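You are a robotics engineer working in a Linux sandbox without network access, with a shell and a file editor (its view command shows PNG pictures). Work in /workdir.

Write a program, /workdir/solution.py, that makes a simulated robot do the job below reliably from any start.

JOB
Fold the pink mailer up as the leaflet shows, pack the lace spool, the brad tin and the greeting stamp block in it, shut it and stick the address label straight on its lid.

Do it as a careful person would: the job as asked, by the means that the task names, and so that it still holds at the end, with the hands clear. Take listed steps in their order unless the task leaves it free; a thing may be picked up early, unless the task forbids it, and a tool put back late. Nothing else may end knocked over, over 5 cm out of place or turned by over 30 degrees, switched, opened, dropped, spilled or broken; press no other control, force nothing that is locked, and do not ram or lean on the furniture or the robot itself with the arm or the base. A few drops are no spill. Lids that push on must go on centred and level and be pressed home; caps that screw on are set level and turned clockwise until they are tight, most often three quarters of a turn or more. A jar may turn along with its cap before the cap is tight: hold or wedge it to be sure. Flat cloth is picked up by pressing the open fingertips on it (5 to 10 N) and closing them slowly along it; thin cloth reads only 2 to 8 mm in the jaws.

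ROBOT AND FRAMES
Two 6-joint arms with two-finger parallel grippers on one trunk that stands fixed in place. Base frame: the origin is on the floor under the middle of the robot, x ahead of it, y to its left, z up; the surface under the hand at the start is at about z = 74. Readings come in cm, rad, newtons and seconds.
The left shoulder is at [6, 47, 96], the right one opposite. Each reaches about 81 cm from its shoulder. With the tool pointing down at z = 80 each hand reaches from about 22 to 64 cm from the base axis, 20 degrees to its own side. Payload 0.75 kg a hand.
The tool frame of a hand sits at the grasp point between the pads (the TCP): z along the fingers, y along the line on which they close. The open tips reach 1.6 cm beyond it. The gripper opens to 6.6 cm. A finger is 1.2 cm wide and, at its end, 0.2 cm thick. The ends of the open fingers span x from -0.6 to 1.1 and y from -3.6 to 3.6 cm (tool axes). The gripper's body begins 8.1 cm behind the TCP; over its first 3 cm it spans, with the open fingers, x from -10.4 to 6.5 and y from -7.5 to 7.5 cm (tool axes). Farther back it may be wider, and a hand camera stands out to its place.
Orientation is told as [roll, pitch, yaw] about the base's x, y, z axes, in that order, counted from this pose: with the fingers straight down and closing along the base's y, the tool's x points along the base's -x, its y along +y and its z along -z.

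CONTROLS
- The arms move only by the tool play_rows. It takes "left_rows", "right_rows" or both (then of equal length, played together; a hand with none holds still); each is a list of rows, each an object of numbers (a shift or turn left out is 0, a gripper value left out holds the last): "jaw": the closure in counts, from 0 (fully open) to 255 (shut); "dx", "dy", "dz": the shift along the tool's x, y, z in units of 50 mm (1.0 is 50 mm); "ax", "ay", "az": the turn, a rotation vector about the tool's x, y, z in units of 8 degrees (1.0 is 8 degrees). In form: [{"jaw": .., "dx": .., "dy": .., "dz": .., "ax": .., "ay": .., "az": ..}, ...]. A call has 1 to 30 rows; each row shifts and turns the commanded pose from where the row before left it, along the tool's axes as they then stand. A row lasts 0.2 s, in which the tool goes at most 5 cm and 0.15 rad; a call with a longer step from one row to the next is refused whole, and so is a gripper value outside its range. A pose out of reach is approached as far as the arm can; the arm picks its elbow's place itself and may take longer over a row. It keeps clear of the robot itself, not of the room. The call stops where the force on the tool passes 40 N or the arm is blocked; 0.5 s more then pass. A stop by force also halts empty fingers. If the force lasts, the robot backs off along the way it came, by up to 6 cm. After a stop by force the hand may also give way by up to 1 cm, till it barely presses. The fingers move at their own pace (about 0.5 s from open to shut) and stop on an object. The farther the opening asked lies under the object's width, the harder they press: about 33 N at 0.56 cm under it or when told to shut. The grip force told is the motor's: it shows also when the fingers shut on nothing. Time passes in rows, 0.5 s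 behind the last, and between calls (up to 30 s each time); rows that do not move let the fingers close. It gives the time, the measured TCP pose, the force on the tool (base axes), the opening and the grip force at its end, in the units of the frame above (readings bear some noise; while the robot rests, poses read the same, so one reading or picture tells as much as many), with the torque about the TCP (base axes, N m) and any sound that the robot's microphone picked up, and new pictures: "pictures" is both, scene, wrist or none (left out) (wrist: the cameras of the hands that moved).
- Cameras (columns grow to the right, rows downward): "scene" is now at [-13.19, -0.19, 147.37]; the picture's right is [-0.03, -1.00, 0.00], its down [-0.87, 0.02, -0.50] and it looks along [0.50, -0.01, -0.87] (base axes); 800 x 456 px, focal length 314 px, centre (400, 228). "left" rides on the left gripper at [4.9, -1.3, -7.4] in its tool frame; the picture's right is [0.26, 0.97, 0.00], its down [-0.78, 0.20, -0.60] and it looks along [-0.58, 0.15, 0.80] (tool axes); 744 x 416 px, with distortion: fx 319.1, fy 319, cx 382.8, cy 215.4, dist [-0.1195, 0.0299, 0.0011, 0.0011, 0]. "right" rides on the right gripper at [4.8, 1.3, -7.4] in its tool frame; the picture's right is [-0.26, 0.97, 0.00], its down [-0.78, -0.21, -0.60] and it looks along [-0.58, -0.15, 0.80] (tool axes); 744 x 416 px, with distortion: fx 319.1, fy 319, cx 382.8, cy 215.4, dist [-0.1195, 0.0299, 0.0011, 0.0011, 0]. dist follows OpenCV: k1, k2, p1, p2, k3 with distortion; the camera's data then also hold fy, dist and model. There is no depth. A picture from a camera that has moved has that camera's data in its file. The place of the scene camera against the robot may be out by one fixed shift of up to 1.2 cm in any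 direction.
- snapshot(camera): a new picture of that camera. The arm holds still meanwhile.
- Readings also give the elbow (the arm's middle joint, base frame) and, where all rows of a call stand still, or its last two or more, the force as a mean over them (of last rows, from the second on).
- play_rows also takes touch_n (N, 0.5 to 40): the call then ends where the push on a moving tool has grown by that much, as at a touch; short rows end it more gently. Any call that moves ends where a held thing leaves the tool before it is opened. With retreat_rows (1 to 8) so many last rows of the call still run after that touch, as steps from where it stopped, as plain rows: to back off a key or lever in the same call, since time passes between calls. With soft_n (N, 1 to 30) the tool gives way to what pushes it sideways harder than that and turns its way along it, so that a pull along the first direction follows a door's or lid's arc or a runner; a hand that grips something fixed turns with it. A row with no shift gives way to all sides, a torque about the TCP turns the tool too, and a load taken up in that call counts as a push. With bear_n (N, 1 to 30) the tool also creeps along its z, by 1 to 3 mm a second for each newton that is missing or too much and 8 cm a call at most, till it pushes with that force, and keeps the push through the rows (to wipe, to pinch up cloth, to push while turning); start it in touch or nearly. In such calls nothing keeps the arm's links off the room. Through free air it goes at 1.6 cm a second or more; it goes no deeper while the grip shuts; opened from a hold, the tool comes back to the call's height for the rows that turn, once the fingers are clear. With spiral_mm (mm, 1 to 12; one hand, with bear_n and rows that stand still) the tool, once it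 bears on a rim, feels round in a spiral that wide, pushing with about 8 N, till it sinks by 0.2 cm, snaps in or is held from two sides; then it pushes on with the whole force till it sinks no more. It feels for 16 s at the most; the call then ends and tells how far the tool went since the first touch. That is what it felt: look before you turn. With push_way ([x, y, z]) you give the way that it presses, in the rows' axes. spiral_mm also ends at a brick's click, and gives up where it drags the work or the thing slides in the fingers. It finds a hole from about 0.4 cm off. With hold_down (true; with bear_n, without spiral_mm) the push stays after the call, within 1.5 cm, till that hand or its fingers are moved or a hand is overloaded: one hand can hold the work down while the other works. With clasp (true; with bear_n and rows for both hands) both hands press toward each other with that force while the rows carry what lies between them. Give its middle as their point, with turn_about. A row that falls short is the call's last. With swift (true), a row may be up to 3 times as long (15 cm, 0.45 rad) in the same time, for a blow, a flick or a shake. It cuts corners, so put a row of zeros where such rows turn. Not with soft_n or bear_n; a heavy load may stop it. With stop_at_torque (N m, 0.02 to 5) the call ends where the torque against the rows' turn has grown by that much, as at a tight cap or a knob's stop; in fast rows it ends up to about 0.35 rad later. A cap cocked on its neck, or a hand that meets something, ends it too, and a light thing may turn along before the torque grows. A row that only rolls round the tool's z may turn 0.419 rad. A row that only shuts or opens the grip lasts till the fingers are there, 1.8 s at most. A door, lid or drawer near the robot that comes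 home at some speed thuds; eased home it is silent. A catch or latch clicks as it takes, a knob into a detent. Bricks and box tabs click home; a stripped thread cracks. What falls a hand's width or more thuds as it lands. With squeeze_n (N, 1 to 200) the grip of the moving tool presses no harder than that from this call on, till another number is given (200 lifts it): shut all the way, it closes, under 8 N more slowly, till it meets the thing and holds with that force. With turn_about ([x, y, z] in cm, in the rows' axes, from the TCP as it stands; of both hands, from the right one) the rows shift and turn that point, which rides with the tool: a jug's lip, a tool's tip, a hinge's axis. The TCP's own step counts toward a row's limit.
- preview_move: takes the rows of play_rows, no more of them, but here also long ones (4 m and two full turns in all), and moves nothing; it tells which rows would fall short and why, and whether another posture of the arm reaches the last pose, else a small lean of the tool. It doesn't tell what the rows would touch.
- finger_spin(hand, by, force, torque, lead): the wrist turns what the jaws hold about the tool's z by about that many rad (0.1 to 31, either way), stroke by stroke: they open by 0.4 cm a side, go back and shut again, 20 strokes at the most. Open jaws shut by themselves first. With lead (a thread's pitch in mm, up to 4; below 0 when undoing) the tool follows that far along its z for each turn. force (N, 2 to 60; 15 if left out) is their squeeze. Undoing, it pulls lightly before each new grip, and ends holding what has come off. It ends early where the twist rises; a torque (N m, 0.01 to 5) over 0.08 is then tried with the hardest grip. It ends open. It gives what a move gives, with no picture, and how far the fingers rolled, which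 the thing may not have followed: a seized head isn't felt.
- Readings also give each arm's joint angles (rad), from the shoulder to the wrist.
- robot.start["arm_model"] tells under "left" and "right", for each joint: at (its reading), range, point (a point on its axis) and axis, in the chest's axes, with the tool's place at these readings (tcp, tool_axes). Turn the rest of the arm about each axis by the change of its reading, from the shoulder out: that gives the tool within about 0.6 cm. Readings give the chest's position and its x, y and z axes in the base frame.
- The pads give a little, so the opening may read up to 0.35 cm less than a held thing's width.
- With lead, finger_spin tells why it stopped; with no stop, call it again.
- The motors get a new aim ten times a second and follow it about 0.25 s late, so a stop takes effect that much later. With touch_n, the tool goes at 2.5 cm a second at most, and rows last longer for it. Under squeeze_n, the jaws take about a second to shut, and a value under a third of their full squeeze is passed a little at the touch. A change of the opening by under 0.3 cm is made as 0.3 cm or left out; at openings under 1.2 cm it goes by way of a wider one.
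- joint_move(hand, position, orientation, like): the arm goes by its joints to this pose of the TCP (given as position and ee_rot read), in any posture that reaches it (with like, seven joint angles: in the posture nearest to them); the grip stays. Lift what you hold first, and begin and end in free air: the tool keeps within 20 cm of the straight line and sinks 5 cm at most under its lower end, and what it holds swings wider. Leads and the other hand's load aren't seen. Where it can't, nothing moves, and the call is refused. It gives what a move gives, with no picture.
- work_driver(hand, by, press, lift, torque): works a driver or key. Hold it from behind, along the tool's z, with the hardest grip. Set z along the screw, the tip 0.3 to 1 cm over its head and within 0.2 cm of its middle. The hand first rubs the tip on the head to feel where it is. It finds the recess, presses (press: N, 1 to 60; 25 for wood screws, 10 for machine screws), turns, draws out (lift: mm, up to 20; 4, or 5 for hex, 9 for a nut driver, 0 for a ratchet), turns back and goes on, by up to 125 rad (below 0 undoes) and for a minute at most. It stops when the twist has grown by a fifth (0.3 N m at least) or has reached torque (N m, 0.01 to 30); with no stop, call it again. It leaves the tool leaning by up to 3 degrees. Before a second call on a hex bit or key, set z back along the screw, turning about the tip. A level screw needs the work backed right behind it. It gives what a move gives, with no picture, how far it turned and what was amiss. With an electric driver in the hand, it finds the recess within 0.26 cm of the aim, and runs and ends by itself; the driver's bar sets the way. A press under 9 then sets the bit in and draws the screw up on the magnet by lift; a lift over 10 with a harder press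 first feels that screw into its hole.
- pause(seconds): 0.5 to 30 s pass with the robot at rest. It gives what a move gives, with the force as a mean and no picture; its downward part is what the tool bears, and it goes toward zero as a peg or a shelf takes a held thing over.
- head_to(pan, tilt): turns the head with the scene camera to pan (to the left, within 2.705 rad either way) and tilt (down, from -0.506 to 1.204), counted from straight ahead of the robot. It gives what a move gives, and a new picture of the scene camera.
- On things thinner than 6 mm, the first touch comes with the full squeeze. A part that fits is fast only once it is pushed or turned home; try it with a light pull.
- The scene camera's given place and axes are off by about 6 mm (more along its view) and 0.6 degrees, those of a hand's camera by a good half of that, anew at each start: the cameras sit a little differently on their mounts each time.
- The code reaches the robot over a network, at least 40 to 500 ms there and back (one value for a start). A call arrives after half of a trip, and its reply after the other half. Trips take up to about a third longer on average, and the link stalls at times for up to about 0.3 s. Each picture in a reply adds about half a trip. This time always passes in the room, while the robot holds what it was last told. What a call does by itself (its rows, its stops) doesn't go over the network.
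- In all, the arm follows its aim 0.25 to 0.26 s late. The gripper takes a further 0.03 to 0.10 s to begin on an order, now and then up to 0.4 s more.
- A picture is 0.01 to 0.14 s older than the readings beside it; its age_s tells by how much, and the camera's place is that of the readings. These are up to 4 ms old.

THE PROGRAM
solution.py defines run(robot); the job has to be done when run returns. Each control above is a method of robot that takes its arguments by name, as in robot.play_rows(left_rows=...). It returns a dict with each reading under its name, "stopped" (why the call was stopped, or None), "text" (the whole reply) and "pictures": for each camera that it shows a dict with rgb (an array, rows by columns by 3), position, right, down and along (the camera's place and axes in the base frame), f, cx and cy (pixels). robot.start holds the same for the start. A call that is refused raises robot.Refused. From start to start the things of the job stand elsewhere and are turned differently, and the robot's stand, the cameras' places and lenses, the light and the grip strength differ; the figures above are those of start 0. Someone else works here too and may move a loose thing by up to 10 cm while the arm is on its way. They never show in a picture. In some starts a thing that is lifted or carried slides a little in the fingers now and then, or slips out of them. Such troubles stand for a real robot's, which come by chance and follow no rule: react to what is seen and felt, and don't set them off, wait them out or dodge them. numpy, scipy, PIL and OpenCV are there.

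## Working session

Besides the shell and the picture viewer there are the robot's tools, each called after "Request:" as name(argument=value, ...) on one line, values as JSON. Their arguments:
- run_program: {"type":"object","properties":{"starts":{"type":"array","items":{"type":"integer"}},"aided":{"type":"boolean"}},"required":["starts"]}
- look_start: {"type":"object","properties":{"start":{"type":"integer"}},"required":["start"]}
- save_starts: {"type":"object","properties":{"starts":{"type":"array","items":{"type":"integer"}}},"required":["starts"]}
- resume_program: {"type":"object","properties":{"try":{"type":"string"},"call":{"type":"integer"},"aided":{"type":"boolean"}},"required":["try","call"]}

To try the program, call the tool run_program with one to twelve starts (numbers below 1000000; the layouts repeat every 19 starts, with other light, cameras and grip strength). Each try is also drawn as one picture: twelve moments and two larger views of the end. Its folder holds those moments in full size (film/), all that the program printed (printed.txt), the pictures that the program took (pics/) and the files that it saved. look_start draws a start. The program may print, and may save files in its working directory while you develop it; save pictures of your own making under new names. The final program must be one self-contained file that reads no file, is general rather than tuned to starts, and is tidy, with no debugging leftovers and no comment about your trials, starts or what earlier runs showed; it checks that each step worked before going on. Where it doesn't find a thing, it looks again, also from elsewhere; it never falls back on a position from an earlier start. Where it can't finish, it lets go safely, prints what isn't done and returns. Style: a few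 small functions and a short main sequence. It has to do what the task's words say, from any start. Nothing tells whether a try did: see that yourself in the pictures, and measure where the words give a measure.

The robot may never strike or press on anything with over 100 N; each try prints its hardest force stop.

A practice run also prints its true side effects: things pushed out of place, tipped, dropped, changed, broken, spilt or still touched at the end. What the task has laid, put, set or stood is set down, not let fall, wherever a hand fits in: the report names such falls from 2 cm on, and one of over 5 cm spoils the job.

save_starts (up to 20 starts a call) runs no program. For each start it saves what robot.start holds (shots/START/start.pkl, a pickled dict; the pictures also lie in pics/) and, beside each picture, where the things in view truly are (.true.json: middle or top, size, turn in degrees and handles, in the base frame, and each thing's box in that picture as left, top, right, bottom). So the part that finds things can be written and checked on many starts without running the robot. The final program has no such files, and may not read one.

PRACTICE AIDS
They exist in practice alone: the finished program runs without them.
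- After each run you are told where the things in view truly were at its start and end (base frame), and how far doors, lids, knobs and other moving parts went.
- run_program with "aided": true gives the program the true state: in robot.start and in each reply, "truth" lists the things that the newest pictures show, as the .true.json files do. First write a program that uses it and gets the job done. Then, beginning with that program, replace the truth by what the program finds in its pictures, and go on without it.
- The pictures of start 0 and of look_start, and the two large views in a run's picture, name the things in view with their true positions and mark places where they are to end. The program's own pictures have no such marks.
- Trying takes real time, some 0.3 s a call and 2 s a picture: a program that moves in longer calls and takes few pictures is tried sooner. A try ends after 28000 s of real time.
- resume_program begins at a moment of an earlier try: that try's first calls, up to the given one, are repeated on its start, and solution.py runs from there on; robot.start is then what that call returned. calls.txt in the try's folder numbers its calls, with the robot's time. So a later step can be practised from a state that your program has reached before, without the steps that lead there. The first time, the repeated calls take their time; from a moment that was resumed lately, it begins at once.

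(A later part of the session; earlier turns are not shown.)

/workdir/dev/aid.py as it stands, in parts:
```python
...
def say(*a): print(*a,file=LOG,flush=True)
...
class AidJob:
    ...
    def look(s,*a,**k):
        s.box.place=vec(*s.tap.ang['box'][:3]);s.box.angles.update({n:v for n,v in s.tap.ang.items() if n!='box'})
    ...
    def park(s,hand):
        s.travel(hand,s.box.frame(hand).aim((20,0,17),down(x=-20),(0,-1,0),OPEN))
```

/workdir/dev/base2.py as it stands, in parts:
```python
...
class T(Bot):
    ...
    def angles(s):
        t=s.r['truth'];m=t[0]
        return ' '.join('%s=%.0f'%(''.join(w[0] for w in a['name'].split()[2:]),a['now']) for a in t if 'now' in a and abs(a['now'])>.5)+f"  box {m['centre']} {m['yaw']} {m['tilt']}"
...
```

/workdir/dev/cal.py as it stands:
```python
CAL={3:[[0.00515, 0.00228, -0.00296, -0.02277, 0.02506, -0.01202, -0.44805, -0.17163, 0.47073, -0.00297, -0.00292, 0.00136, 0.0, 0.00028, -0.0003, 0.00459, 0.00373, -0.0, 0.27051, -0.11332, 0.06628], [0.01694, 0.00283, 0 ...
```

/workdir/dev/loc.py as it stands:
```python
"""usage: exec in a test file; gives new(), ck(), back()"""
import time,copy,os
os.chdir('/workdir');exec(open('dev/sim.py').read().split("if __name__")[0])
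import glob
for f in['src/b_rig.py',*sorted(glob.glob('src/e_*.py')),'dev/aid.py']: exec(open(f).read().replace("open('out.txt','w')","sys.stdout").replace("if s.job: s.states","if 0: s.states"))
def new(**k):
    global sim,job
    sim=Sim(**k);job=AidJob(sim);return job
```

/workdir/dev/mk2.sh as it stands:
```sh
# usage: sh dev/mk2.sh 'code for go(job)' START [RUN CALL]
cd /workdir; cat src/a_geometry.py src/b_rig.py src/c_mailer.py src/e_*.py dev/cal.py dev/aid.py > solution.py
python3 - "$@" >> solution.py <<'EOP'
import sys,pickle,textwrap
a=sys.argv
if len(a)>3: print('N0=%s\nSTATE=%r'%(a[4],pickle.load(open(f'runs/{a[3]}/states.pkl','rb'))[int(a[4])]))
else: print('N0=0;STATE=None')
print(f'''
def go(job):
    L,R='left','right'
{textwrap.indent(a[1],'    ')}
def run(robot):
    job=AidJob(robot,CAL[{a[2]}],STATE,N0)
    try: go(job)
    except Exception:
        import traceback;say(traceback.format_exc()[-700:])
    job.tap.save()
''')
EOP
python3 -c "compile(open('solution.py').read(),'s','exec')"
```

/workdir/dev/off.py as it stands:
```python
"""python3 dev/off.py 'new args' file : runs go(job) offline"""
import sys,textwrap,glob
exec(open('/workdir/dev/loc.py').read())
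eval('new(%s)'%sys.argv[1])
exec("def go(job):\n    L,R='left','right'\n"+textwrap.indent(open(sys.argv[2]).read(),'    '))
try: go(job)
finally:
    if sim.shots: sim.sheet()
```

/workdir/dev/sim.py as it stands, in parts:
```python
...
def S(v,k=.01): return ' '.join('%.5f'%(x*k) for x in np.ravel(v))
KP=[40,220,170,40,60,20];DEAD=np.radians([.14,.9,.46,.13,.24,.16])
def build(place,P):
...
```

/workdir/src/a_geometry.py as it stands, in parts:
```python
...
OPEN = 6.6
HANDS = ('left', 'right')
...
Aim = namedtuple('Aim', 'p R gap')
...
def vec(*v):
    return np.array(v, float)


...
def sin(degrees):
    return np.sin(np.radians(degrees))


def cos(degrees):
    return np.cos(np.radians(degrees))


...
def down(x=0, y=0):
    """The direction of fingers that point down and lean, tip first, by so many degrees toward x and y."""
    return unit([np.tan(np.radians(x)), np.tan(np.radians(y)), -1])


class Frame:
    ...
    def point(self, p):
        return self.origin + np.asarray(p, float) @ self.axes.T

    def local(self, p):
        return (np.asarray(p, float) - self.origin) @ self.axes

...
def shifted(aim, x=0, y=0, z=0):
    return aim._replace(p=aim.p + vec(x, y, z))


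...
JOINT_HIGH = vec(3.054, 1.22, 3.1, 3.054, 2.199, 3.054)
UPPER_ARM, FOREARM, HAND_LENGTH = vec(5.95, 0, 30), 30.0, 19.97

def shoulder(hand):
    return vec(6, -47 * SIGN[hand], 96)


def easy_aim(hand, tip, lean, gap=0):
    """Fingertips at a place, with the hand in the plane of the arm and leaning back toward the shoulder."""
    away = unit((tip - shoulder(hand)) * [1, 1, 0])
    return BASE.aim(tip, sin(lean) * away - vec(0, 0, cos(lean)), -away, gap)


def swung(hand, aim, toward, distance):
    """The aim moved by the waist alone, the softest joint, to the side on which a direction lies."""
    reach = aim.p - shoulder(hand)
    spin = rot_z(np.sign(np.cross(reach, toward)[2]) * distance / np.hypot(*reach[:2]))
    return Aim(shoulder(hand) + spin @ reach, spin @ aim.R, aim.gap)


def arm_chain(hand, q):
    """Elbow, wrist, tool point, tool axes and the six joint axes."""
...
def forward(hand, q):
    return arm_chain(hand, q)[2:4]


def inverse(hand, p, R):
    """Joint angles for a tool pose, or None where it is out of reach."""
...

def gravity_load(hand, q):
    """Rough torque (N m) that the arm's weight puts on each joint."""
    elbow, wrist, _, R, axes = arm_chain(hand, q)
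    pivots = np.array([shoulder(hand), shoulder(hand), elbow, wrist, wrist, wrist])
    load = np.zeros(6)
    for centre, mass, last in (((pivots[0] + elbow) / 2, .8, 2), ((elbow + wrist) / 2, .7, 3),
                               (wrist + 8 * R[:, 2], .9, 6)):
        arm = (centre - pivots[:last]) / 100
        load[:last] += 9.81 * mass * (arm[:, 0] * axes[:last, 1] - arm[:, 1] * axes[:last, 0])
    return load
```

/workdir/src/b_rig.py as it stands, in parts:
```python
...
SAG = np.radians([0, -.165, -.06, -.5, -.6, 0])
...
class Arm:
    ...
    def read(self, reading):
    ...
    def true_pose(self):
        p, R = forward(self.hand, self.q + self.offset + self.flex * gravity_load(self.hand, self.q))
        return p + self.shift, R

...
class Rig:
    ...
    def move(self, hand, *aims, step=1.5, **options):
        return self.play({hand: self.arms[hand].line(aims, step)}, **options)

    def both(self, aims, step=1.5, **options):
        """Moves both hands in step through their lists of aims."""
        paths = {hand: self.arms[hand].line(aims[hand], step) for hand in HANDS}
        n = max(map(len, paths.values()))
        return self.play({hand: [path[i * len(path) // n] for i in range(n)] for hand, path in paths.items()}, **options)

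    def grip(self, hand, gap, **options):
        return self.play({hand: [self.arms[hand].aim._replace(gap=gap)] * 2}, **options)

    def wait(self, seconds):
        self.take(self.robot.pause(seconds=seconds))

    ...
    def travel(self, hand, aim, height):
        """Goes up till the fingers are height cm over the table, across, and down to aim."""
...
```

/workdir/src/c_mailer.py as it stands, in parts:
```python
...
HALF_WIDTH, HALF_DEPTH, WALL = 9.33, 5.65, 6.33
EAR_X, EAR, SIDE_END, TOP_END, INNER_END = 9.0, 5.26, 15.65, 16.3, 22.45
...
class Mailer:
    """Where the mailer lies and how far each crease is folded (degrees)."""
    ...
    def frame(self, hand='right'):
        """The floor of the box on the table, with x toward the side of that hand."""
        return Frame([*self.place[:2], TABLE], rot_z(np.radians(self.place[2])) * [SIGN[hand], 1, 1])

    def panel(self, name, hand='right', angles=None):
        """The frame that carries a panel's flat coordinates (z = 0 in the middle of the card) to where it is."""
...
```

```bash
cd /workdir; cat > src/e_fold.py <<'E'


# ---------------------------------------------------------------- folding

def slide(job, goal):
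    """Slides the flat blank over the table to goal (x, y, yaw) under the fingertips of both hands."""
    def at(hand, place, z):
        return easy_aim(hand, Mailer(*place).frame(hand).point((11, 9, z)), 20)
    start = job.box.place
    for hand in HANDS:
        job.travel(hand, at(hand, start, 2.5))
    job.rig.both({hand: [at(hand, start, -.9)] for hand in HANDS}, step=.7)
    job.rig.both({hand: [at(hand, start + (goal - start) * t, -.9) for t in np.linspace(.2, 1, 5)] for hand in HANDS})
    for _ in range(3):
        lag = {hand: (at(hand, goal, 0).p - arm.true_pose()[0])[:2] for hand, arm in job.rig.arms.items()}
        if max(np.hypot(*v) for v in lag.values()) < .6:
            break
        job.rig.both({hand: [shifted(arm.aim, *lag[hand])] for hand, arm in job.rig.arms.items()}, step=.7)
    job.rig.both({hand: [at(hand, goal, -.9), at(hand, goal, 2.5)] for hand in HANDS})


def pin(job, hand, u=7., y=2.8, lean=35):
    """Pins the blank to the table with the fingertips."""
    over, pressed = (job.box.frame(hand).aim((u, y, z), down(x=-lean), (-1, 0, 0), 0) for z in (2.5, -.9))
    job.travel(hand, over)
    job.rig.move(hand, pressed, step=.7)


def let_go(job, hand, gap=None, rise=3.):
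    """Opens the fingers, if asked, and draws them back along their length."""
    if gap is not None:
        job.rig.grip(hand, gap, squeeze_n=200)
    aim = job.rig.arms[hand].aim
    job.rig.move(hand, aim._replace(p=aim.p - rise * aim.R[:, 2]))


def hook(job, hand, pivot, out, camera):
    """Gives aims for the outer fingertip of a hand, by its distance from a crease and its height."""
    side, out = job.box.frame(hand), vec(*out, 0)

    def at(distance, z, lean=5, gap=OPEN):
        return side.aim(vec(*pivot, z) + distance * out, down(*-lean * out[:2]), camera, gap, finger=out)
    return at, side.axes @ -out


def pry(job, hand, crease, length, angle=55):
    """Lifts the edge of a flat panel with the friction of a fingertip, far enough for it to stay off the table."""
    at, inward = hook(job, hand, *crease)
    job.travel(hand, at(length + .9, 2))
    job.rig.move(hand, at(length + .9, -.7), step=.7)
    job.rig.move(hand, at(length + .9, .4), swung(hand, at(length + .9, .4), inward, 3.6), step=.5, slack=True)
    arc = [swung(hand, at(length * cos(a), length * sin(a)), inward, 2.4 - a / 45) for a in range(5, angle + 1, 5)]
    job.rig.move(hand, *arc, step=.4)
    job.rig.move(hand, at(length + 1.5, length * sin(angle)))


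def fold_flat(job, hand, crease, length, lean=5, gap=OPEN, dwell=3):
    """Goes under a raised edge and folds the panel right over, so that it springs back to about upright."""
    at, _ = hook(job, hand, *crease)
    job.travel(hand, at(length + 1.3, .7, lean, gap), low=True)
    rise = [at(d * length, z * length, lean, gap) for d, z in ((.9, .14), (.7, .42), (.35, .6))]
    over = [at(.64 * length * cos(a), .3 + .64 * length * sin(a), lean + (23 - lean) * (a - 90) / 90, gap)
            for a in range(90, 181, 15)]
    job.rig.move(hand, *rise, *over, step=.8)
    job.rig.wait(dwell)
    job.rig.move(hand, *over[::-1], at(1.5, .7 * length, lean, gap), at(2.5, length + 2, lean, gap))


def crimp_front_ear(job, hand, dwell=3):
    """Sweeps a front ear round its upright crease with one finger and pinches it flat onto the front wall."""
    side = job.box.frame(hand)

    def at(angle, gap, z=2.4, radius=3.3):
        tip = (EAR_X + radius * cos(angle), radius * sin(angle) - HALF_DEPTH, z)
        return side.aim(tip, down(), (1, 0, 0), gap, finger=(0, 1, 0))
    job.travel(hand, at(-50, 2, radius=4.5))
    job.rig.move(hand, *(at(a, min(OPEN, 2 + a / 15)) for a in range(0, 136, 15)), step=.8)
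    job.rig.move(hand, *(side.aim((EAR_X - 3.3, -5.5, 2.4), down(), (1, 0, 0), gap) for gap in (6, 4, 2, 0)), squeeze_n=15)
    job.rig.wait(dwell)
    job.rig.grip(hand, OPEN, squeeze_n=200)
    job.rig.move(hand, at(135, OPEN), at(110, OPEN), at(80, OPEN), at(80, OPEN, z=8))


def raise_back_wall(job, hand):
    """Swings the back wall up by its ear and keeps it there, with the ear pressed onto the floor of the box."""
    name, side = hand + ' back ear', job.box.frame(hand)

    def at(wall, ear, gap, z=0.):
        tip = job.box.panel(name, hand, {'back wall': wall, name: ear}).point((EAR_X + 2.6, 8.5, 0))
        return side.aim(side.local(tip) + vec(0, 0, z), down(y=.6 * wall - 15), (0, 1, 0), gap)
    wall, ear = job.box.angles['back wall'], job.box.angles[name]
    job.travel(hand, at(wall, ear, 4.5, z=4))
    job.rig.move(hand, at(wall, ear, 4.5))
    job.rig.grip(hand, 0, squeeze_n=8)
    job.rig.move(hand, *(at(a, 90, 0) for a in np.linspace(wall, 90, 12)), at(90, 90, 0, z=-.1), step=.6)
    job.rig.grip(hand, 0, squeeze_n=30)
    job.rig.move(hand, at(90, 90, 0, z=-.9), step=.3)


def lift_side(job, hand):
    """Takes the standing inner wall and lifts the outer wall with it, so that this stays off the table."""
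    side = job.box.frame(hand)

    def at(outer, inner, gap, back=0.):
        tip = vec(HALF_WIDTH + WALL * cos(outer) + 3.5 * cos(inner), -1, .6 + WALL * sin(outer) + 3.5 * sin(inner))
        return side.aim(tip + back * vec(cos(inner), 0, sin(inner)), down(x=inner - 90), (0, 1, 0), gap)
    outer = job.box.angles[hand + ' outer wall']
    inner = outer + job.box.angles[hand + ' wall top'] + job.box.angles[hand + ' inner wall']
    job.travel(hand, at(outer, inner, 4.5, back=4))
    job.rig.move(hand, at(outer, inner, 4.5))
    job.rig.grip(hand, 0, squeeze_n=12)
    job.rig.move(hand, *(at(a, 100, 0) for a in np.linspace(outer, 65, 6)), step=.8)
    job.rig.wait(1)
    job.rig.move(hand, at(45, 105, 0), at(30, 110, 0), step=.8)
    let_go(job, hand, 3, rise=4.5)


def roll_side(job, hand):
    """Raises the outer wall and pinches the inner wall down onto it till the tabs are in their slots."""
    side = job.box.frame(hand)

    def at(u, z, lean, gap=OPEN):
        return side.aim((u, -1, z), down(x=-lean), (0, 1, 0), gap, finger=(1, 0, 0))
    job.travel(hand, at(21, 2.5, 50))
    job.rig.move(hand, at(15, 1.2, 50), at(13, 1.8, 50), at(11.3, 2.6, 48), at(9.6, 3, 45), step=.8)
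    job.rig.move(hand, *(at(9.6, 2.8, lean, gap) for lean, gap in (
        (40, 6.2), (35, 5.6), (30, 5), (25, 4.4), (20, 3.7), (15, 3), (10, 2.3), (5, 1.6))), step=.8, squeeze_n=200)
    job.rig.move(hand, side.aim((EAR_X, -1, 2.4), down(), (0, 1, 0), 0))


FRONT_CREASE = (2.5, -HALF_DEPTH), (0, -1), (1, 0, 0)
EAR_CREASE = (EAR_X, 8), (1, 0), (0, -1, 0)
SIDE_CREASE = (TOP_END - .3, -1), (1, 0), (0, 1, 0)
E
cat > /tmp/x.txt <<'E'
for i in range(3):
    slide(job,vec(37,-5,-90));job.look()
    if abs(job.box.place-(37,-5,-90)).dot([1,1,.25])<2.5: break
else: return
job.park(R)
pin(job,L);job.look();pry(job,R,FRONT_CREASE,WALL);job.look();fold_flat(job,R,FRONT_CREASE,WALL);job.look()
for h in (R,L):
    if h==L: job.park(R);let_go(job,L);job.park(L);job.look();pin(job,R);job.look()
    pry(job,h,EAR_CREASE,EAR);job.look();fold_flat(job,h,EAR_CREASE,EAR);job.look()
    crimp_front_ear(job,h);job.look()
E
cat > /tmp/o.sh <<'E'
cd /workdir; python3 dev/off.py "$1" /tmp/x.txt 2>&1 | grep -v -E "^[0-9]+ (tr |travel.restate|[a-z_.]*wait).*\| *$" | cut -c1-190
E
sh /tmp/o.sh "err=.1,place=(31.5,-7,-54)" | tail -n +6
```

```text
13 go.pin l [6.5 3.4 0.6] e[-0.5 0.5 1.5] F[3 -2 8] w-0.3 |  box[37.4 -6.3 -87.8 0] 
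15 go.pry r [2.6 -9.6 0.3] e[0.1 0 0.7] F[4 -2 18] w6.6 |  
16 go.pry r [3.6 -8.4 0.3] e[-0.9 -1.7 -0.4] F[-2 -3 2] w6.6 |  box[37.7 -6.4 -87 0] 
17 go.pry r [3.5 -5.4 5.3] e[0.3 -0.3 -0.2] F[2 -2 1] w6.6 | fw=50 box[38.4 -6.3 -84.9 0] 
18 go.pry r [2.3 -10.1 5.5] e[-0.2 0.1 0] F[0 0 0] w6.6 | fw=19 
19 fold_flat.travel r [2.6 -10.1 0.8] e[0.1 -0.1 -0.2] F[0 0 0] w6.6 |  
20 go.fold_flat r [2.4 1.5 2.5] e[-0.1 0.1 0.9] F[4 -5 12] w6.6 | fw=167 lfe=-63 rfe=-58 
21 fold_flat.wait |  box[38.7 -6.2 -84.6 0] 
22 go.fold_flat r [2.1 -4.7 9] e[-0.4 0.2 0.4] F[0 0 0] w6.6 | fw=91 lfe=-43 rfe=-42 
24 go.pry r [12 8.3 0.3] e[0.1 0.2 0.7] F[1 -2 14] w6.6 |  
25 go.pry r [11.9 8.2 0.3] e[3.1 2.1 -0.4] F[4 3 6] w6.6 |  
26 go.pry r [8.9 7.6 4.6] e[1.1 0.3 0.1] F[3 -1 4] w6.6 | rbe=55 
27 go.pry r [12.3 8.4 4.9] e[-0.2 0.3 0.3] F[0 0 0] w6.6 | rbe=23 box[38.9 -6.1 -83.8 0] 
28 fold_flat.travel r [12.3 8 1.1] e[0 0 0.1] F[0 0 0] w6.6 |  
29 go.fold_flat r [2.8 8.2 1.7] e[0.2 0.2 0.1] F[3 -4 11] w6.6 | rbe=180 
31 go.fold_flat r [7.9 8 7.6] e[-0.3 0 0.1] F[0 0 0] w6.6 | rbe=101 
32 tr r [11.7 -10 2.4] e[-0.2 0.1 0] F[0 0 1] w2.0 | rfe=-33 
33 go.crimp_front_ear r [6.6 -6.9 2.4] e[0 -0.3 0] F[0 0 0] w6.6 | fw=106 rfe=-11 box[40.2 -5.9 -77.5 0] 
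34 go.crimp_front_ear r [5.8 -5.5 2.1] e[0.1 0 -0.3] F[0 0 0] w-0.2 | fw=91 
36 crimp_front_ear.grip r [5.7 -5.8 2.1] e[0 -0.2 -0.3] F[0 -1 2] w6.6 | fw=126 box[40.4 -5.9 -76.1 0] 
37 go.crimp_front_ear r [9.6 -5.8 8] e[0 0 0] F[0 0 0] w6.6 | fw=91 
39 go.let_go l [8.6 2.1 2.1] e[-0.2 0.7 0.5] F[0 0 0] w-0.3 |  box[40.1 -5.5 -75.9 0] 
42 go.pin r [6.5 3.2 0.6] e[-0.5 0.4 1.5] F[3 -4 11] w-0.3 |  box[40.4 -5.2 -75.6 0] 
44 go.pry l [11.7 8.1 0.4] e[-0.2 0.1 0.8] F[2 -1 12] w6.6 |  
45 go.pry l [11.1 6.7 0.3] e[0.9 1.8 -0.4] F[3 2 1] w6.6 |  
46 go.pry l [8.1 7.4 5.1] e[0 0.4 0.5] F[0 0 0] w6.6 | lbe=63 box[40.7 -5.1 -76.3 0] 
47 go.pry l [12.2 8.6 5.2] e[-0.3 0.5 0.6] F[0 0 0] w6.6 | lbe=27 
48 fold_flat.travel l [12.3 8.2 1.1] e[0 0.2 0.2] F[0 0 0] w6.6 |  
49 go.fold_flat l [2.6 8.3 1.8] e[0 0.3 0.2] F[0 0 0] w6.6 | lbe=178 
51 go.fold_flat l [8.4 8.2 7.5] e[0.2 0.1 0] F[0 0 0] w6.6 | lbe=99 
52 tr l [11.7 -10.5 2.7] e[-0.2 -0.4 0.3] F[0 -1 1] w2.0 | fw=88 lfe=-35 
53 go.crimp_front_ear l [6.7 -6.7 2.5] e[0 -0.1 0.1] F[0 0 0] w6.6 | fw=112 lfe=-12 box[42.1 -5.7 -79.3 0] 
54 go.crimp_front_ear l [5.8 -5.2 2.3] e[0.1 0.3 -0.1] F[0 0 0] w-0.2 | fw=94 
56 crimp_front_ear.grip l [5.8 -6 2.3] e[0.1 -0.5 -0.1] F[1 -1 1] w6.6 | fw=125 box[42.3 -5.6 -80.4 0] 
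57 go.crimp_front_ear l [9.6 -5.6 8.3] e[0.1 0.1 0.3] F[0 0 0] w6.6 | fw=92 
```

```bash
cd /workdir; sh dev/mk2.sh "$(cat /tmp/x.txt)" 0; cat > /tmp/b.sh <<'E'
cd /workdir; d=$(ls -dt runs/*_start* | head -1); [ -n "$1" ] && d=runs/$1; echo $d; grep -v -E "^[0-9]+ (tr |travel.restate|[a-z_.]*wait).*\| *$" $d/out.txt | cut -c1-200 | tail -n ${2:-200}
E
```

```text
(no output)
```

Request:
run_program(starts=[0], aided=true)

```text
start 0: the program ran to its end; ended at 185 s after 63 calls; force stops 0; side effects: swap box is still touched; picture: runs/026_start0/film.png
truly, at the start (base frame, cm): pink mailer middle [31.5, -7.0, 74.1], turned -54.0 degrees; lace spool middle [28.0, 34.5, 75.3], turned 88.0 degrees; pink mailer inside top [31.9, -6.8, 74.3], turned -54.0 degrees; brad tin middle [27.6, 25.1, 75.3], turned -92.0 degrees; greeting stamp block middle [32.8, 29.6, 75.3], turned -92.0 degrees; address label middle [39.6, 29.4, 82.0], turned -92.0 degrees; pink mailer back wall middle [38.6, -1.8, 74.1], turned to -0.0 degrees (shut 90.0, open 0.0); pink mailer left back ear middle [31.7, 7.4, 74.1], turned to 0.0 degrees (shut 90.0, open 0.0); pink mailer lid middle [45.6, 3.3, 74.1], turned to -0.0 degrees (shut 90.0, open 0.0); pink mailer left outer wall middle [24.1, 3.0, 74.1], turned to -0.0 degrees (shut 90.0, open 0.0); pink mailer right back ear middle [45.3, -11.1, 74.1], turned to 0.0 degrees (shut 90.0, open 0.0); pink mailer front wall middle [24.5, -12.2, 74.1], turned to 0.0 degrees (shut 90.0, open 0.0); pink mailer left lid wing middle [39.4, 11.8, 74.1], turned to 0.0 degrees (shut 90.0, open 0.0); pink mailer right outer wall middle [39.0, -17.1, 74.1], turned to -0.0 degrees (shut 90.0, open 0.0); pink mailer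 left wall top middle [22.1, 5.8, 74.1], turned to 0.0 degrees (shut 90.0, open 0.0); pink mailer right lid wing middle [51.9, -5.1, 74.1], turned to 0.0 degrees (shut 90.0, open 0.0)
truly, at the end (base frame, cm): pink mailer middle [39.5, -4.6, 74.1], turned -85.0 degrees; lace spool middle [28.0, 34.5, 75.3], turned 88.0 degrees; pink mailer inside top [39.9, -4.6, 74.3], turned -85.0 degrees; brad tin middle [27.6, 25.1, 75.3], turned -92.0 degrees; greeting stamp block middle [32.8, 29.6, 75.3], turned -92.0 degrees; address label middle [39.6, 29.4, 82.0], turned -92.0 degrees; pink mailer right outer wall middle [40.6, -17.1, 74.2], turned to 0.0 degrees (shut 90.0, open 0.0); pink mailer right back ear middle [48.9, -12.4, 76.6], turned to 99.6 degrees (shut 90.0, open 0.0); pink mailer right wall top middle [40.9, -20.6, 74.2], turned to -0.0 degrees (shut 90.0, open 0.0); pink mailer back wall middle [48.2, -3.8, 74.1], turned to 0.0 degrees (shut 90.0, open 0.0); pink mailer left front ear middle [29.8, 6.0, 74.2], turned to 0.0 degrees (shut 90.0, open 0.0); pink mailer left outer wall middle [38.3, 7.8, 74.2], turned to 0.0 degrees (shut 90.0, open 0.0); pink mailer right inner wall middle [41.2, -24.0, 74.2], turned to -0.0 degrees (shut 90.0, open 0.0); pink mailer right front ear middle [31.9, -16.9, 74.2], turned to 0.0 degrees (shut 90.0, open 0.0); pink mailer left wall top middle [38.0, 11.3, 74.2], turned to -0.0 degrees (shut 90.0, open 0.0); pink mailer front wall middle [30.7, -5.4, 74.2], turned to 0.6 degrees (shut 90.0, open 0.0)
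truly, parts that move: pink mailer back wall turns from 90 (shut) to 0 (open) degrees: -0 at the start, -0 to -0 on the way, 0 at the end; pink mailer left back ear turns from 90 (shut) to 0 (open) degrees: 0 at the start, 0 to 9.1 on the way, 9.1 at the end; pink mailer lid turns from 90 (shut) to 0 (open) degrees: -0 at the start, -0 to -0 on the way, 0 at the end; pink mailer left outer wall turns from 90 (shut) to 0 (open) degrees: -0 at the start, -0 to -0 on the way, 0 at the end; pink mailer right back ear turns from 90 (shut) to 0 (open) degrees: 0 at the start, 0 to 172 on the way, 99.6 at the end; pink mailer front wall turns from 90 (shut) to 0 (open) degrees: 0 at the start, 0 to 0.6 on the way, 0.6 at the end; pink mailer left lid wing turns from 90 (shut) to 0 (open) degrees: 0 at the start, 0 to 0.1 on the way, 0.1 at the end; pink mailer right outer wall turns from 90 (shut) to 0 (open) degrees: -0 at the start, -0 to -0 on the way, 0 at the end
```

```bash
sh /tmp/b.sh
```

```text
runs/026_start0
1 tr l [31.9 25.5 32.7] e[0 0 0] F[-1 1 -2] w6.6 |  box[31.5 -7 -54 0] 
7 slide.both l [10.4 8.9 0.6] e[-0.5 -0.1 1.5] F[17 1 28] w0.0 r [11.5 9.9 0.5] e[0.5 0.8 1.4] F[3 -11 19] w0.0 |  box[32.4 -7.4 -51 0] 
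8 slide.both l [1.2 17.5 0.6] e[-0.8 -1.8 1.4] F[9 -5 15] w0.0 r [15.7 7.3 0.6] e[-0.1 0.8 1.4] F[0 6 5] w0.0 |  box[36.4 -7.1 -77 0] 
9 slide.both l [1.7 19.4 0.6] e[-1.1 -1.8 1.5] F[-4 -3 4] w0.0 r [15.7 6.6 0.6] e[-0.2 0.9 1.5] F[0 7 4] w0.0 |  box[36.4 -6.7 -79 0] 
10 slide.both l [2.2 19.2 2.3] e[0.2 -0.2 -0.2] F[-4 0 -3] w0.0 r [15.8 6.4 2.6] e[0 0 0.1] F[0 5 -3] w0.0 |  box[36.6 -6.7 -78 0] 
13 slide.both l [10.4 9.4 0.5] e[-0.5 0.4 1.4] F[10 -6 19] w0.0 r [11.2 9.8 0.5] e[0.2 0.8 1.4] F[7 -11 22] w0.0 |  box[37.1 -6.9 -77 0] 
14 slide.both l [9.3 11.2 0.5] e[-1.1 -0.7 1.4] F[9 -8 16] w0.0 r [11.7 8.7 0.6] e[0.6 1.4 1.5] F[1 7 5] w0.0 |  box[37.5 -6.6 -83 0] 
15 slide.both l [10.1 11.7 0.6] e[-1.5 -0.8 1.5] F[-8 1 4] w0.0 r [10.8 7.2 0.6] e[0.4 1.3 1.5] F[-1 6 5] w0.0 |  box[36.9 -5.3 -87 0] 
16 slide.both l [10.6 11.7 2.3] e[0.1 -0.1 -0.2] F[-4 2 -3] w0.0 r [11 7.1 2.6] e[-0.1 -0.2 0.1] F[-4 5 -3] w0.0 |  
19 go.pin l [6.4 3.5 0.7] e[-0.5 0.7 1.5] F[8 -5 17] w0.0 |  box[37.5 -5.8 -87 0] 
21 go.pry r [2.5 -9.8 0.4] e[0 -0.2 0.8] F[10 -6 26] w6.6 |  
22 go.pry r [4 -8 0.4] e[-0.5 -1.3 -0.3] F[-1 -4 6] w6.6 |  box[38.1 -6 -85 0] 
23 go.pry r [3.1 -5 5.7] e[-0.1 0.1 0.2] F[0 0 -4] w6.6 |  box[38.4 -6 -83 0] 
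24 go.pry r [2.4 -10.2 5.7] e[-0.1 0 0.2] F[-5 3 -3] w6.6 |  
25 fold_flat.travel r [2.6 -10 1] e[0.1 0 0] F[-1 1 2] w6.6 |  
26 go.fold_flat r [2.4 1.4 1.7] e[-0.1 0 0.1] F[0 -1 11] w6.5 |  
28 go.fold_flat r [2.4 -4.9 8.8] e[-0.1 0 0.2] F[-4 4 -1] w6.6 |  
30 go.pry r [12 8 0.3] e[0.2 0 0.7] F[5 -8 17] w6.6 |  
31 go.pry r [11 7.3 0.3] e[2.2 1.1 -0.4] F[7 1 0] w6.6 |  
32 go.pry r [7.4 7.5 5.2] e[-0.4 0.1 0.6] F[2 -4 0] w6.6 | rbe=23 box[38.7 -6.1 -82 0] 
33 go.pry r [12.5 8 4.7] e[0 0 0.1] F[-3 7 -2] w6.6 |  
34 fold_flat.travel r [12.1 8.1 1.1] e[-0.1 0.1 0.1] F[2 -6 2] w6.6 |  
35 go.fold_flat r [2.6 8.2 2.1] e[0 0.2 0.5] F[2 -1 14] w6.6 | rbe=172 
37 go.fold_flat r [8.2 7.9 7.6] e[0 -0.1 0.1] F[-4 5 -2] w6.6 | rbe=100 
39 go.crimp_front_ear r [6.7 -6.6 2.3] e[0 0 -0.1] F[2 -2 2] w6.6 |  
40 go.crimp_front_ear r [5.6 -5.5 2.3] e[-0.1 0 -0.1] F[0 -1 0] w0.0 |  
42 crimp_front_ear.grip r [5.6 -5.5 2.3] e[-0.1 0 -0.1] F[1 -1 2] w6.6 |  
43 go.crimp_front_ear r [9.5 -5.6 8.1] e[-0.1 0.1 0.1] F[0 0 -3] w6.6 |  
45 go.let_go l [9.7 2.1 1.6] e[0.1 0 0] F[-5 4 -4] w0.0 |  box[38.2 -5.5 -81 0] 
48 go.pin r [6.4 3.3 0.6] e[-0.6 0.5 1.5] F[6 -10 21] w0.0 |  box[38.7 -5 -81 0] 
50 go.pry l [11.8 8 0.4] e[0 0 0.8] F[7 -4 14] w6.6 |  
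51 go.pry l [11.1 6.5 0.3] e[1.3 1.5 -0.4] F[6 1 2] w6.6 |  
52 go.pry l [8.1 7.2 4.8] e[0 0.2 0.2] F[7 -5 1] w6.6 | lbe=7 box[39.2 -4.8 -84 0] 
53 go.pry l [12.6 8.2 4.6] e[0.2 0.2 0] F[-7 5 -2] w6.6 |  
54 fold_flat.travel l [12.3 8.1 1.1] e[0 0.1 0.1] F[5 -4 2] w6.6 |  
55 go.fold_flat l [2.6 8 1.7] e[0 0 0.1] F[-8 6 -2] w6.6 | lbe=9 box[39.4 -4.7 -85 0] 
57 go.fold_flat l [8.3 8 7.5] e[0.1 0 -0.1] F[-9 6 -2] w6.6 |  
59 go.crimp_front_ear l [6.6 -6.5 2.5] e[0 0.1 0.1] F[7 -2 2] w6.6 |  
60 go.crimp_front_ear l [5.6 -5.4 2.6] e[-0.1 0.1 0.2] F[3 -1 1] w0.0 |  
62 crimp_front_ear.grip l [5.6 -5.4 2.5] e[-0.1 0.1 0.1] F[2 -2 1] w6.6 |  
63 go.crimp_front_ear l [9.5 -5.5 8.1] e[-0.1 0.1 0.1] F[-1 1 -3] w6.6 |  
```

```bash
cd /workdir; python3 - <<'E'
s=open('src/a_geometry.py').read()
s=s.replace('''def gravity_load(hand, q):''','''def pushing(hand, aim, force):
    """The aim beyond a touch at which the soft joints press there with the fingertips with a force (N)."""
    q = inverse(hand, aim.p, aim.R)
    if q is None:
        return aim
    elbow, wrist, p, R, axes = arm_chain(hand, q)
    levers = p + 1.6 * R[:, 2] - np.array([shoulder(hand), shoulder(hand), elbow, wrist, wrist, wrist])
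    return Aim(*forward(hand, q + (np.cross(levers / 100, force) * axes).sum(1) / STIFFNESS), aim.gap)


def gravity_load(hand, q):''')
s=s.replace("UPPER_ARM, FOREARM,","STIFFNESS = vec(40, 220, 170, 40, 60, 20)\nUPPER_ARM, FOREARM,")
open('src/a_geometry.py','w').write(s)
s=open('src/e_fold.py').read()
a=s.index('def pin(');b=s.index('def let_go(')
s=s[:a]+'''def pin(job, hand, u=7., y=2.8, lean=35):
    """Pins the blank to the table with the fingertips."""
    over, touch = (job.box.frame(hand).aim((u, y, z), down(x=-lean), (-1, 0, 0), 0) for z in (2.5, .4))
    job.travel(hand, over)
    job.rig.move(hand, touch, pushing(hand, touch, (0, 0, -22)), step=.7)


'''+s[b:]
open('src/e_fold.py','w').write(s)
E
python3 - <<'E'
exec(open('src/a_geometry.py').read());exec(open('src/b_rig.py').read())
import pickle,glob
T=[];D=[]
for run in ('026_start0','023_start3','024_start0'):
    S=pickle.load(open(f'runs/{run}/states.pkl','rb'));L=pickle.load(open(f'runs/{run}/log.pkl','rb'))
    for l in L:
        for h in l['hands']:
            a=pickle.loads(S[l['n']])['arms'][h]
            if not a['exact']: continue
            e,w,p,R,ax=arm_chain(h,a['q']);lev=(p-np.array([shoulder(h),shoulder(h),e,w,w,w]))/100
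            T.append(((np.cross(lev,l['r'][h+'_ft_force'])+l['r'][h+'_moment'])*ax).sum(1));D.append(inverse(h,*a['told'])-a['q']-SAG*gravity_load(h,a['q']))
T,D=np.array(T),np.array(D)
for j in range(6):
    k=np.polyfit(D[:,j],-T[:,j],1);print(j,k.round(1),np.corrcoef(D[:,j],T[:,j])[0,1].round(2))
E
```

```text
0 [58.8 -0. ] -0.86
1 [116.9   0.6] -0.77
2 [118.4   1.1] -0.71
3 [27.8 -0.1] -0.58
4 [94.3  0. ] -0.59
5 [ 3.6 -0. ] -0.46
```

```bash
cd /workdir; python3 - <<'E'
exec(open('src/a_geometry.py').read());exec(open('src/b_rig.py').read());exec(open('src/c_mailer.py').read())
np.set_printoptions(precision=2,suppress=True)
import pickle,glob
T=[];D=[];W=[]
for run in ('026_start0','023_start3','024_start0'):
    S=pickle.load(open(f'runs/{run}/states.pkl','rb'));L=pickle.load(open(f'runs/{run}/log.pkl','rb'))
    for l in L:
        for h in l['hands']:
            a=pickle.loads(S[l['n']])['arms'][h]
            if not a['exact']: continue
            e,w,p,R,ax=arm_chain(h,a['q']);lev=(p-np.array([shoulder(h),shoulder(h),e,w,w,w]))/100
            T.append(((np.cross(lev,l['r'][h+'_ft_force'])+l['r'][h+'_moment'])*ax).sum(1));D.append(inverse(h,*a['told'])-a['q']-SAG*gravity_load(h,a['q']));W.append(a['way'])
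T,D,W=map(np.array,(T,D,W))
for j in range(6):
    A=np.c_[D[:,j],W[:,j],np.ones(len(D))];x=np.linalg.lstsq(A,-T[:,j],rcond=None)[0];print(j,x,(A@x+T[:,j]).std().round(2),T[:,j].std().round(2))
B=Mailer(37,-5,-90)
for h in HANDS:
    F=B.frame(h);a=F.aim((7,2.8,.4),down(x=-35),(-1,0,0),0);b=pushing(h,a,(0,0,-22));print(h,(a.p-b.p)@F.axes)
E
```

```text
0 [61.01 -0.07 -0.02] 0.32 0.65
1 [213.64  -2.2   -0.25] 1.49 2.92
2 [97.26  0.32  1.02] 0.98 1.43
3 [29.98 -0.05 -0.05] 0.22 0.28
4 [116.2   -0.35  -0.06] 0.96 1.24
5 [ 4.28 -0.02 -0.  ] 0.05 0.06
left [-2.21  1.99  4.21]
right [-1.68  1.78  3.12]
```

```bash
cd /workdir; sed -i 's/STIFFNESS = vec(40, 220, 170, 40, 60, 20)/STIFFNESS = vec(60, 215, 140, 30, 100, 10)/' src/a_geometry.py; sed -i 's/^KP=\[40,220,170,40,60,20\]/KP=[60,215,140,30,100,10]/' dev/sim.py
cat > /tmp/x.txt <<'E'
job.park(R);F=job.box.frame(L)
over,touch=(F.aim((7,2.8,z),down(x=-35),(-1,0,0),0) for z in(2.5,.4))
job.travel(L,over);job.rig.move(L,touch,pushing(L,touch,F.axes@vec(0,-4,-20)),step=.7)
job.look()
for lean,fin,P,step in ((5,1,3,.3),(5,1,6,.3),(5,1,6,1.5),(15,1,6,.3),(-3,1,6,.3),(0,-1,6,.3),(0,-1,3,.3),(5,1,9,.3)):
    job.look();F=job.box.frame(R);inw=F.axes@vec(0,1,0);gap=OPEN if fin>0 else 0
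    at=lambda d,z:F.aim((2.5,-HALF_DEPTH-d-(0 if fin>0 else .2),z),down(y=lean),(1,0,0),gap,finger=(0,-1,0))
    say('##',lean,fin,P,step)
    job.travel(R,at(WALL+.9,2),low=(lean,P)!=(5,3));job.rig.move(R,at(WALL+.9,-.7),step=.7)
    job.rig.move(R,at(WALL+.9,.4),swung(R,at(WALL+.9,.4),inw,.9+P/2.2),step=.5,slack=True)
    job.rig.move(R,*(pushing(R,at(WALL,z),inw*P) for z in (.3,1.1)),step=step)
    job.rig.move(R,at(WALL+1.5,1.1),at(WALL+1.5,2))
E
sh dev/mk2.sh "$(cat /tmp/x.txt)" 0 026_start0 16
```

```text
(no output)
```

Request:
resume_program(try="026_start0", call=16, aided=true)

```text
start 0: the program ran to its end; ended at 120 s after 43 calls; force stops 0; side effects: swap box is still touched; picture: runs/027_start0/film.png
truly, at the start (base frame, cm): pink mailer middle [31.5, -7.0, 74.1], turned -54.0 degrees; lace spool middle [28.0, 34.5, 75.3], turned 88.0 degrees; pink mailer inside top [31.9, -6.8, 74.3], turned -54.0 degrees; brad tin middle [27.6, 25.1, 75.3], turned -92.0 degrees; greeting stamp block middle [32.8, 29.6, 75.3], turned -92.0 degrees; address label middle [39.6, 29.4, 82.0], turned -92.0 degrees; pink mailer back wall middle [38.6, -1.8, 74.1], turned to -0.0 degrees (shut 90.0, open 0.0); pink mailer left back ear middle [31.7, 7.4, 74.1], turned to 0.0 degrees (shut 90.0, open 0.0); pink mailer lid middle [45.6, 3.3, 74.1], turned to -0.0 degrees (shut 90.0, open 0.0); pink mailer left outer wall middle [24.1, 3.0, 74.1], turned to -0.0 degrees (shut 90.0, open 0.0); pink mailer right back ear middle [45.3, -11.1, 74.1], turned to 0.0 degrees (shut 90.0, open 0.0); pink mailer front wall middle [24.5, -12.2, 74.1], turned to 0.0 degrees (shut 90.0, open 0.0); pink mailer left lid wing middle [39.4, 11.8,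 74.1], turned to 0.0 degrees (shut 90.0, open 0.0); pink mailer right outer wall middle [39.0, -17.1, 74.1], turned to -0.0 degrees (shut 90.0, open 0.0); pink mailer left wall top middle [22.1, 5.8, 74.1], turned to 0.0 degrees (shut 90.0, open 0.0); pink mailer right lid wing middle [51.9, -5.1, 74.1], turned to 0.0 degrees (shut 90.0, open 0.0)
truly, at the end (base frame, cm): pink mailer middle [38.3, -5.2, 74.1], turned -77.0 degrees; lace spool middle [28.0, 34.5, 75.3], turned 88.0 degrees; pink mailer inside top [38.7, -5.1, 74.3], turned -77.0 degrees; brad tin middle [27.6, 25.1, 75.3], turned -92.0 degrees; greeting stamp block middle [32.8, 29.6, 75.3], turned -92.0 degrees; address label middle [39.6, 29.4, 82.0], turned -92.0 degrees; pink mailer front wall middle [29.7, -7.2, 74.2], turned to 0.1 degrees (shut 90.0, open 0.0); pink mailer left outer wall middle [35.5, 7.0, 74.2], turned to 0.0 degrees (shut 90.0, open 0.0); pink mailer left back ear middle [44.2, 8.0, 74.2], turned to 0.0 degrees (shut 90.0, open 0.0); pink mailer left wall top middle [34.7, 10.4, 74.2], turned to -0.0 degrees (shut 90.0, open 0.0); pink mailer back wall middle [46.9, -3.2, 74.1], turned to 0.0 degrees (shut 90.0, open 0.0); pink mailer left inner wall middle [33.9, 13.7, 74.2], turned to -0.0 degrees (shut 90.0, open 0.0); pink mailer right front ear middle [32.4, -18.3, 74.2], turned to 0.0 degrees (shut 90.0, open 0.0); pink mailer left front ear middle [27.3, 4.1, 74.2], turned to 0.0 degrees (shut 90.0, open 0.0); pink mailer left lid wing middle [53.0, 9.0, 74.2], turned to 0.1 degrees (shut 90.0, open 0.0); pink mailer lid middle [55.3, -1.3, 74.2], turned to -0.0 degrees (shut 90.0, open 0.0)
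truly, parts that move: pink mailer back wall turns from 90 (shut) to 0 (open) degrees: -0 at the start, -0 to -0 on the way, 0 at the end; pink mailer left back ear turns from 90 (shut) to 0 (open) degrees: 0 at the start, 0 to 0 on the way, 0 at the end; pink mailer lid turns from 90 (shut) to 0 (open) degrees: -0 at the start, -0 to -0 on the way, -0 at the end; pink mailer left outer wall turns from 90 (shut) to 0 (open) degrees: -0 at the start, -0 to -0 on the way, 0 at the end; pink mailer right back ear turns from 90 (shut) to 0 (open) degrees: 0 at the start, 0 to 0 on the way, 0 at the end; pink mailer front wall turns from 90 (shut) to 0 (open) degrees: 0 at the start, 0 to 7.3 on the way, 0.1 at the end; pink mailer left lid wing turns from 90 (shut) to 0 (open) degrees: 0 at the start, 0 to 0.1 on the way, 0.1 at the end; pink mailer right outer wall turns from 90 (shut) to 0 (open) degrees: -0 at the start, -0 to -0 on the way, -0 at the end
```

```bash
sh /tmp/b.sh | sed 's/_run_code.go //'
```

```text
runs/027_start0
17 tr r [20 -0.1 17.1] e[0 -0.1 0.1] F[-2 5 -1] w6.6 |  box[37.1 -5.2 -87 0] 
19 l [7.1 3 0.6] e[-1.7 3.9 4.6] F[-10 13 32] w0.0 |  
## 5 1 3 0.3
21 r [2.5 -9.7 0.5] e[0 -0.1 0.9] F[9 -5 26] w6.6 |  
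22 r [3.3 -8.6 0.4] e[-0.4 -0.9 -0.3] F[1 -4 3] w6.6 |  
23 r [2.6 -7.8 1.8] e[-0.2 -0.1 0.2] F[0 0 -4] w6.6 |  
24 r [2.4 -10.3 2.5] e[-0.1 -0.1 0.2] F[-3 1 -4] w6.6 |  
## 5 1 6 0.3
25 go.travel r [2.4 -9.7 2.2] e[-0.1 -0.1 0] F[4 -2 1] w6.6 |  
26 r [2.2 -9.6 0.4] e[-0.3 0 0.9] F[9 -6 23] w6.6 |  
27 r [3.3 -8.4 0.4] e[-1.2 -1.8 -0.3] F[-2 -7 3] w6.6 |  box[37.2 -5.2 -85 0] 
28 r [3.2 -8.3 1.1] e[-0.1 -1.6 -0.7] F[5 -9 -7] w6.6 | fw=6 
29 r [2.3 -10.2 2.4] e[-0.2 0 0.1] F[-3 3 -4] w6.6 | fw=0 
## 5 1 6 1.5
30 go.travel r [2.4 -9.6 2.5] e[-0.1 0 0.2] F[1 -1 -1] w6.6 |  
31 r [2.4 -9.5 0.4] e[-0.1 0.1 0.9] F[8 -7 22] w6.6 |  
32 r [3.2 -8.6 0.4] e[-1.5 -1.9 -0.3] F[-3 -6 4] w6.6 |  
33 r [3.1 -8.5 1] e[-0.2 -1.7 -0.8] F[4 -8 -5] w6.6 | fw=6 
34 r [2.2 -10.1 2.4] e[-0.3 0 0.2] F[-4 2 -3] w6.6 | fw=0 
## 15 1 6 0.3
35 go.travel r [2.3 -9.8 3] e[-0.2 -0.1 0.1] F[-4 3 -2] w6.6 |  
36 r [2.4 -9.8 1.7] e[-0.1 -0.1 1.6] F[-1 0 2] w6.6 |   right hand out of reach, approached as far as the arm can: row 2 (row 2: the arm would meet the robot's body; short by 0.3 cm and 0
37 r [3.6 -8.6 1.1] e[-1.2 -1.8 -0.1] F[-3 -8 3] w6.6 |  box[37.4 -5.2 -83 0] 
38 r [3.3 -8.5 1.8] e[0.1 -1.5 -0.6] F[4 -9 -5] w6.6 | fw=6 
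39 r [2.4 -10.2 3.3] e[-0.1 0.1 0.4] F[-4 2 -4] w6.6 | fw=0 
## -3 1 6 0.3
40 go.travel r [2.6 -9.5 2.1] e[0.1 0.1 0.3] F[4 -3 1] w6.6 |  
41 r [2.4 -9.4 0.5] e[-0.1 0.2 1.4] F[12 -11 29] w6.4 |  
42 r [3.9 -7.4 0.6] e[-0.9 -0.6 0.4] F[1 -3 4] w6.6 |  
43 r [3.1 -6.5 1.7] e[-0.1 0.2 0.4] F[-2 1 -4] w6.6 |  
44 r [2.5 -10.2 2.1] e[0 0 0.3] F[-4 2 -3] w6.6 |  
## 0 -1 6 0.3
45 go.travel r [2.5 -13 2.3] e[0 0 0.3] F[-5 3 -3] w0.0 |  
46 r [2.7 -13.2 0.8] e[0.2 -0.1 1.5] F[1 0 2] w0.0 |   right hand out of reach, approached as far as the arm can: row 3 (row 3: the arm would meet the robot's body; short by 0.7 cm and 0.
47 r [2.7 -13.2 0.8] e[-1.9 -3.1 0.4] F[1 1 2] w0.0 |   right hand out of reach, approached as far as the arm can: row 1 (row 1: the arm would meet the robot's body; short by 0.4 cm and 0
48 r [2.6 -9.8 2] e[-0.4 0.4 0.5] F[-1 1 -3] w0.0 |  
49 r [2.2 -13.4 2.4] e[-0.3 0.3 0.4] F[-2 2 -4] w0.0 |  
## 0 -1 3 0.3
50 go.travel r [2.3 -12.8 2.2] e[-0.2 0.3 0.2] F[4 -3 1] w0.0 |  
51 r [2.3 -12.8 0.7] e[-0.2 0.3 1.4] F[2 -1 2] w0.0 |   right hand out of reach, approached as far as the arm can: row 3 (row 3: the arm would meet the robot's body; short by 0.5 cm and 0
52 r [3.3 -10.9 0.7] e[-0.4 0.3 0.3] F[2 -1 1] w0.0 |  
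53 r [2.3 -10.8 1.8] e[-0.5 0.4 0.6] F[-1 0 -3] w0.0 |  
54 r [2.1 -13.4 2.4] e[-0.4 0.3 0.4] F[-4 2 -3] w0.0 |  
## 5 1 9 0.3
55 go.travel r [2 -9.2 2.7] e[-0.5 0.4 0.4] F[4 -3 0] w6.6 |  
56 r [2.1 -9.3 0.5] e[-0.4 0.3 0.9] F[9 -6 19] w6.6 |  
57 r [4.1 -7.6 0.4] e[-1.6 -1.8 -0.3] F[-1 -10 4] w6.6 |  box[38.2 -5.2 -78 0] 
58 r [3.6 -7.4 1.3] e[0 -1.6 -0.7] F[8 -11 -5] w6.6 | fw=7 
59 r [2.1 -9.8 2.9] e[-0.4 0.3 0.6] F[-3 1 -4] w6.6 | fw=0 
```

```bash
cd /workdir; cat > /tmp/c.py <<'E'
exec(open('src/a_geometry.py').read());exec(open('src/b_rig.py').read());exec(open('src/c_mailer.py').read())
np.set_printoptions(precision=2,suppress=True,linewidth=160)
import pickle,glob
for run,ns in (('027_start0',(19,21,26,28,33,58,24,20)),('026_start0',(7,19,48,30,50))):
    S=pickle.load(open(f'runs/{run}/states.pkl','rb'));L=pickle.load(open(f'runs/{run}/log.pkl','rb'))
    for l in L:
        if l['n'] not in ns: continue
        for h in l['hands']:
            a=pickle.loads(S[l['n']])['arms'][h]
            e,w,p,R,ax=arm_chain(h,a['q']);lev=(p-np.array([shoulder(h),shoulder(h),e,w,w,w]))/100
            f,m=l['r'][h+'_ft_force'],l['r'][h+'_moment']
            T=((np.cross(lev,f)+m)*ax).sum(1);D=inverse(h,*a['told'])-a['q']-SAG*gravity_load(h,a['q'])
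            print(l['n'],h[0],'T',-T,'D',np.degrees(D),'m',np.array(m))
E
python3 /tmp/c.py
```

```text
19 l T [ 2.91 21.03 15.76 -2.65  2.71  0.04] D [ 2.18  4.24  3.16 -2.58  0.83  0.91] m [-0.31 -0.1   0.01]
20 r T [0.13 1.11 1.   0.09 0.2  0.  ] D [-0.    0.75  0.31  0.22 -0.39 -0.35] m [-0.11  0.06 -0.01]
21 r T [-0.06  8.6   0.55 -0.08 -2.76  0.34] D [ 0.03  2.    0.25 -0.2  -1.65  1.88] m [-0.51  1.02  0.29]
24 r T [-0.24 -1.11  0.48 -0.04  0.75  0.02] D [-0.03 -0.58 -0.14  0.06  0.36 -0.5 ] m [ 0.11 -0.06  0.03]
26 r T [-0.33  7.3  -0.13 -0.3  -2.7   0.18] D [-0.32  1.9  -0.1  -0.12 -1.19  0.44] m [-0.45  0.9   0.14]
28 r T [-2.21 -4.8  -5.07 -0.87 -1.64  0.13] D [-1.5  -1.59 -0.93 -0.62 -0.93  0.92] m [0.02 0.03 0.13]
33 r T [-1.88 -3.48 -3.97 -0.79 -1.38  0.04] D [-1.54 -1.54 -1.16 -0.9  -0.59  0.65] m [0.02 0.05 0.04]
58 r T [-1.86 -4.66 -6.22 -0.66 -2.48  0.32] D [-1.44 -1.38 -1.33 -0.4  -0.78  1.53] m [-0.06  0.11  0.31]
7 l T [ 0.05  9.46 -0.36 -0.09 -1.72 -0.09] D [-0.19  2.66 -0.44  0.91 -0.62 -1.2 ] m [0.35 0.3  0.07]
7 r T [ 0.9   7.74  0.89  0.17 -1.08  0.02] D [ 0.38  2.14 -0.06  0.62 -0.27 -0.61] m [-0.2   0.24  0.02]
19 l T [ 0.25  7.83  1.89 -0.34 -1.09  0.06] D [ 0.21  2.08 -0.06 -0.71 -0.77  0.65] m [-0.01  0.1  -0.15]
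30 r T [ 0.26  6.21  0.43  0.22 -2.22 -0.17] D [ 0.05  1.82 -0.11  0.23 -1.14 -0.78] m [-0.64  0.21 -0.15]
48 r T [-0.43  7.92  0.75 -0.46 -2.54  0.04] D [-0.11  2.32 -0.01  0.2  -1.09 -0.84] m [0.06 0.17 0.16]
50 l T [ 0.68  5.19  0.37  0.36 -2.02 -0.04] D [ 0.25  1.83 -0.04 -0.15 -0.76  0.17] m [0.6  0.24 0.01]
```

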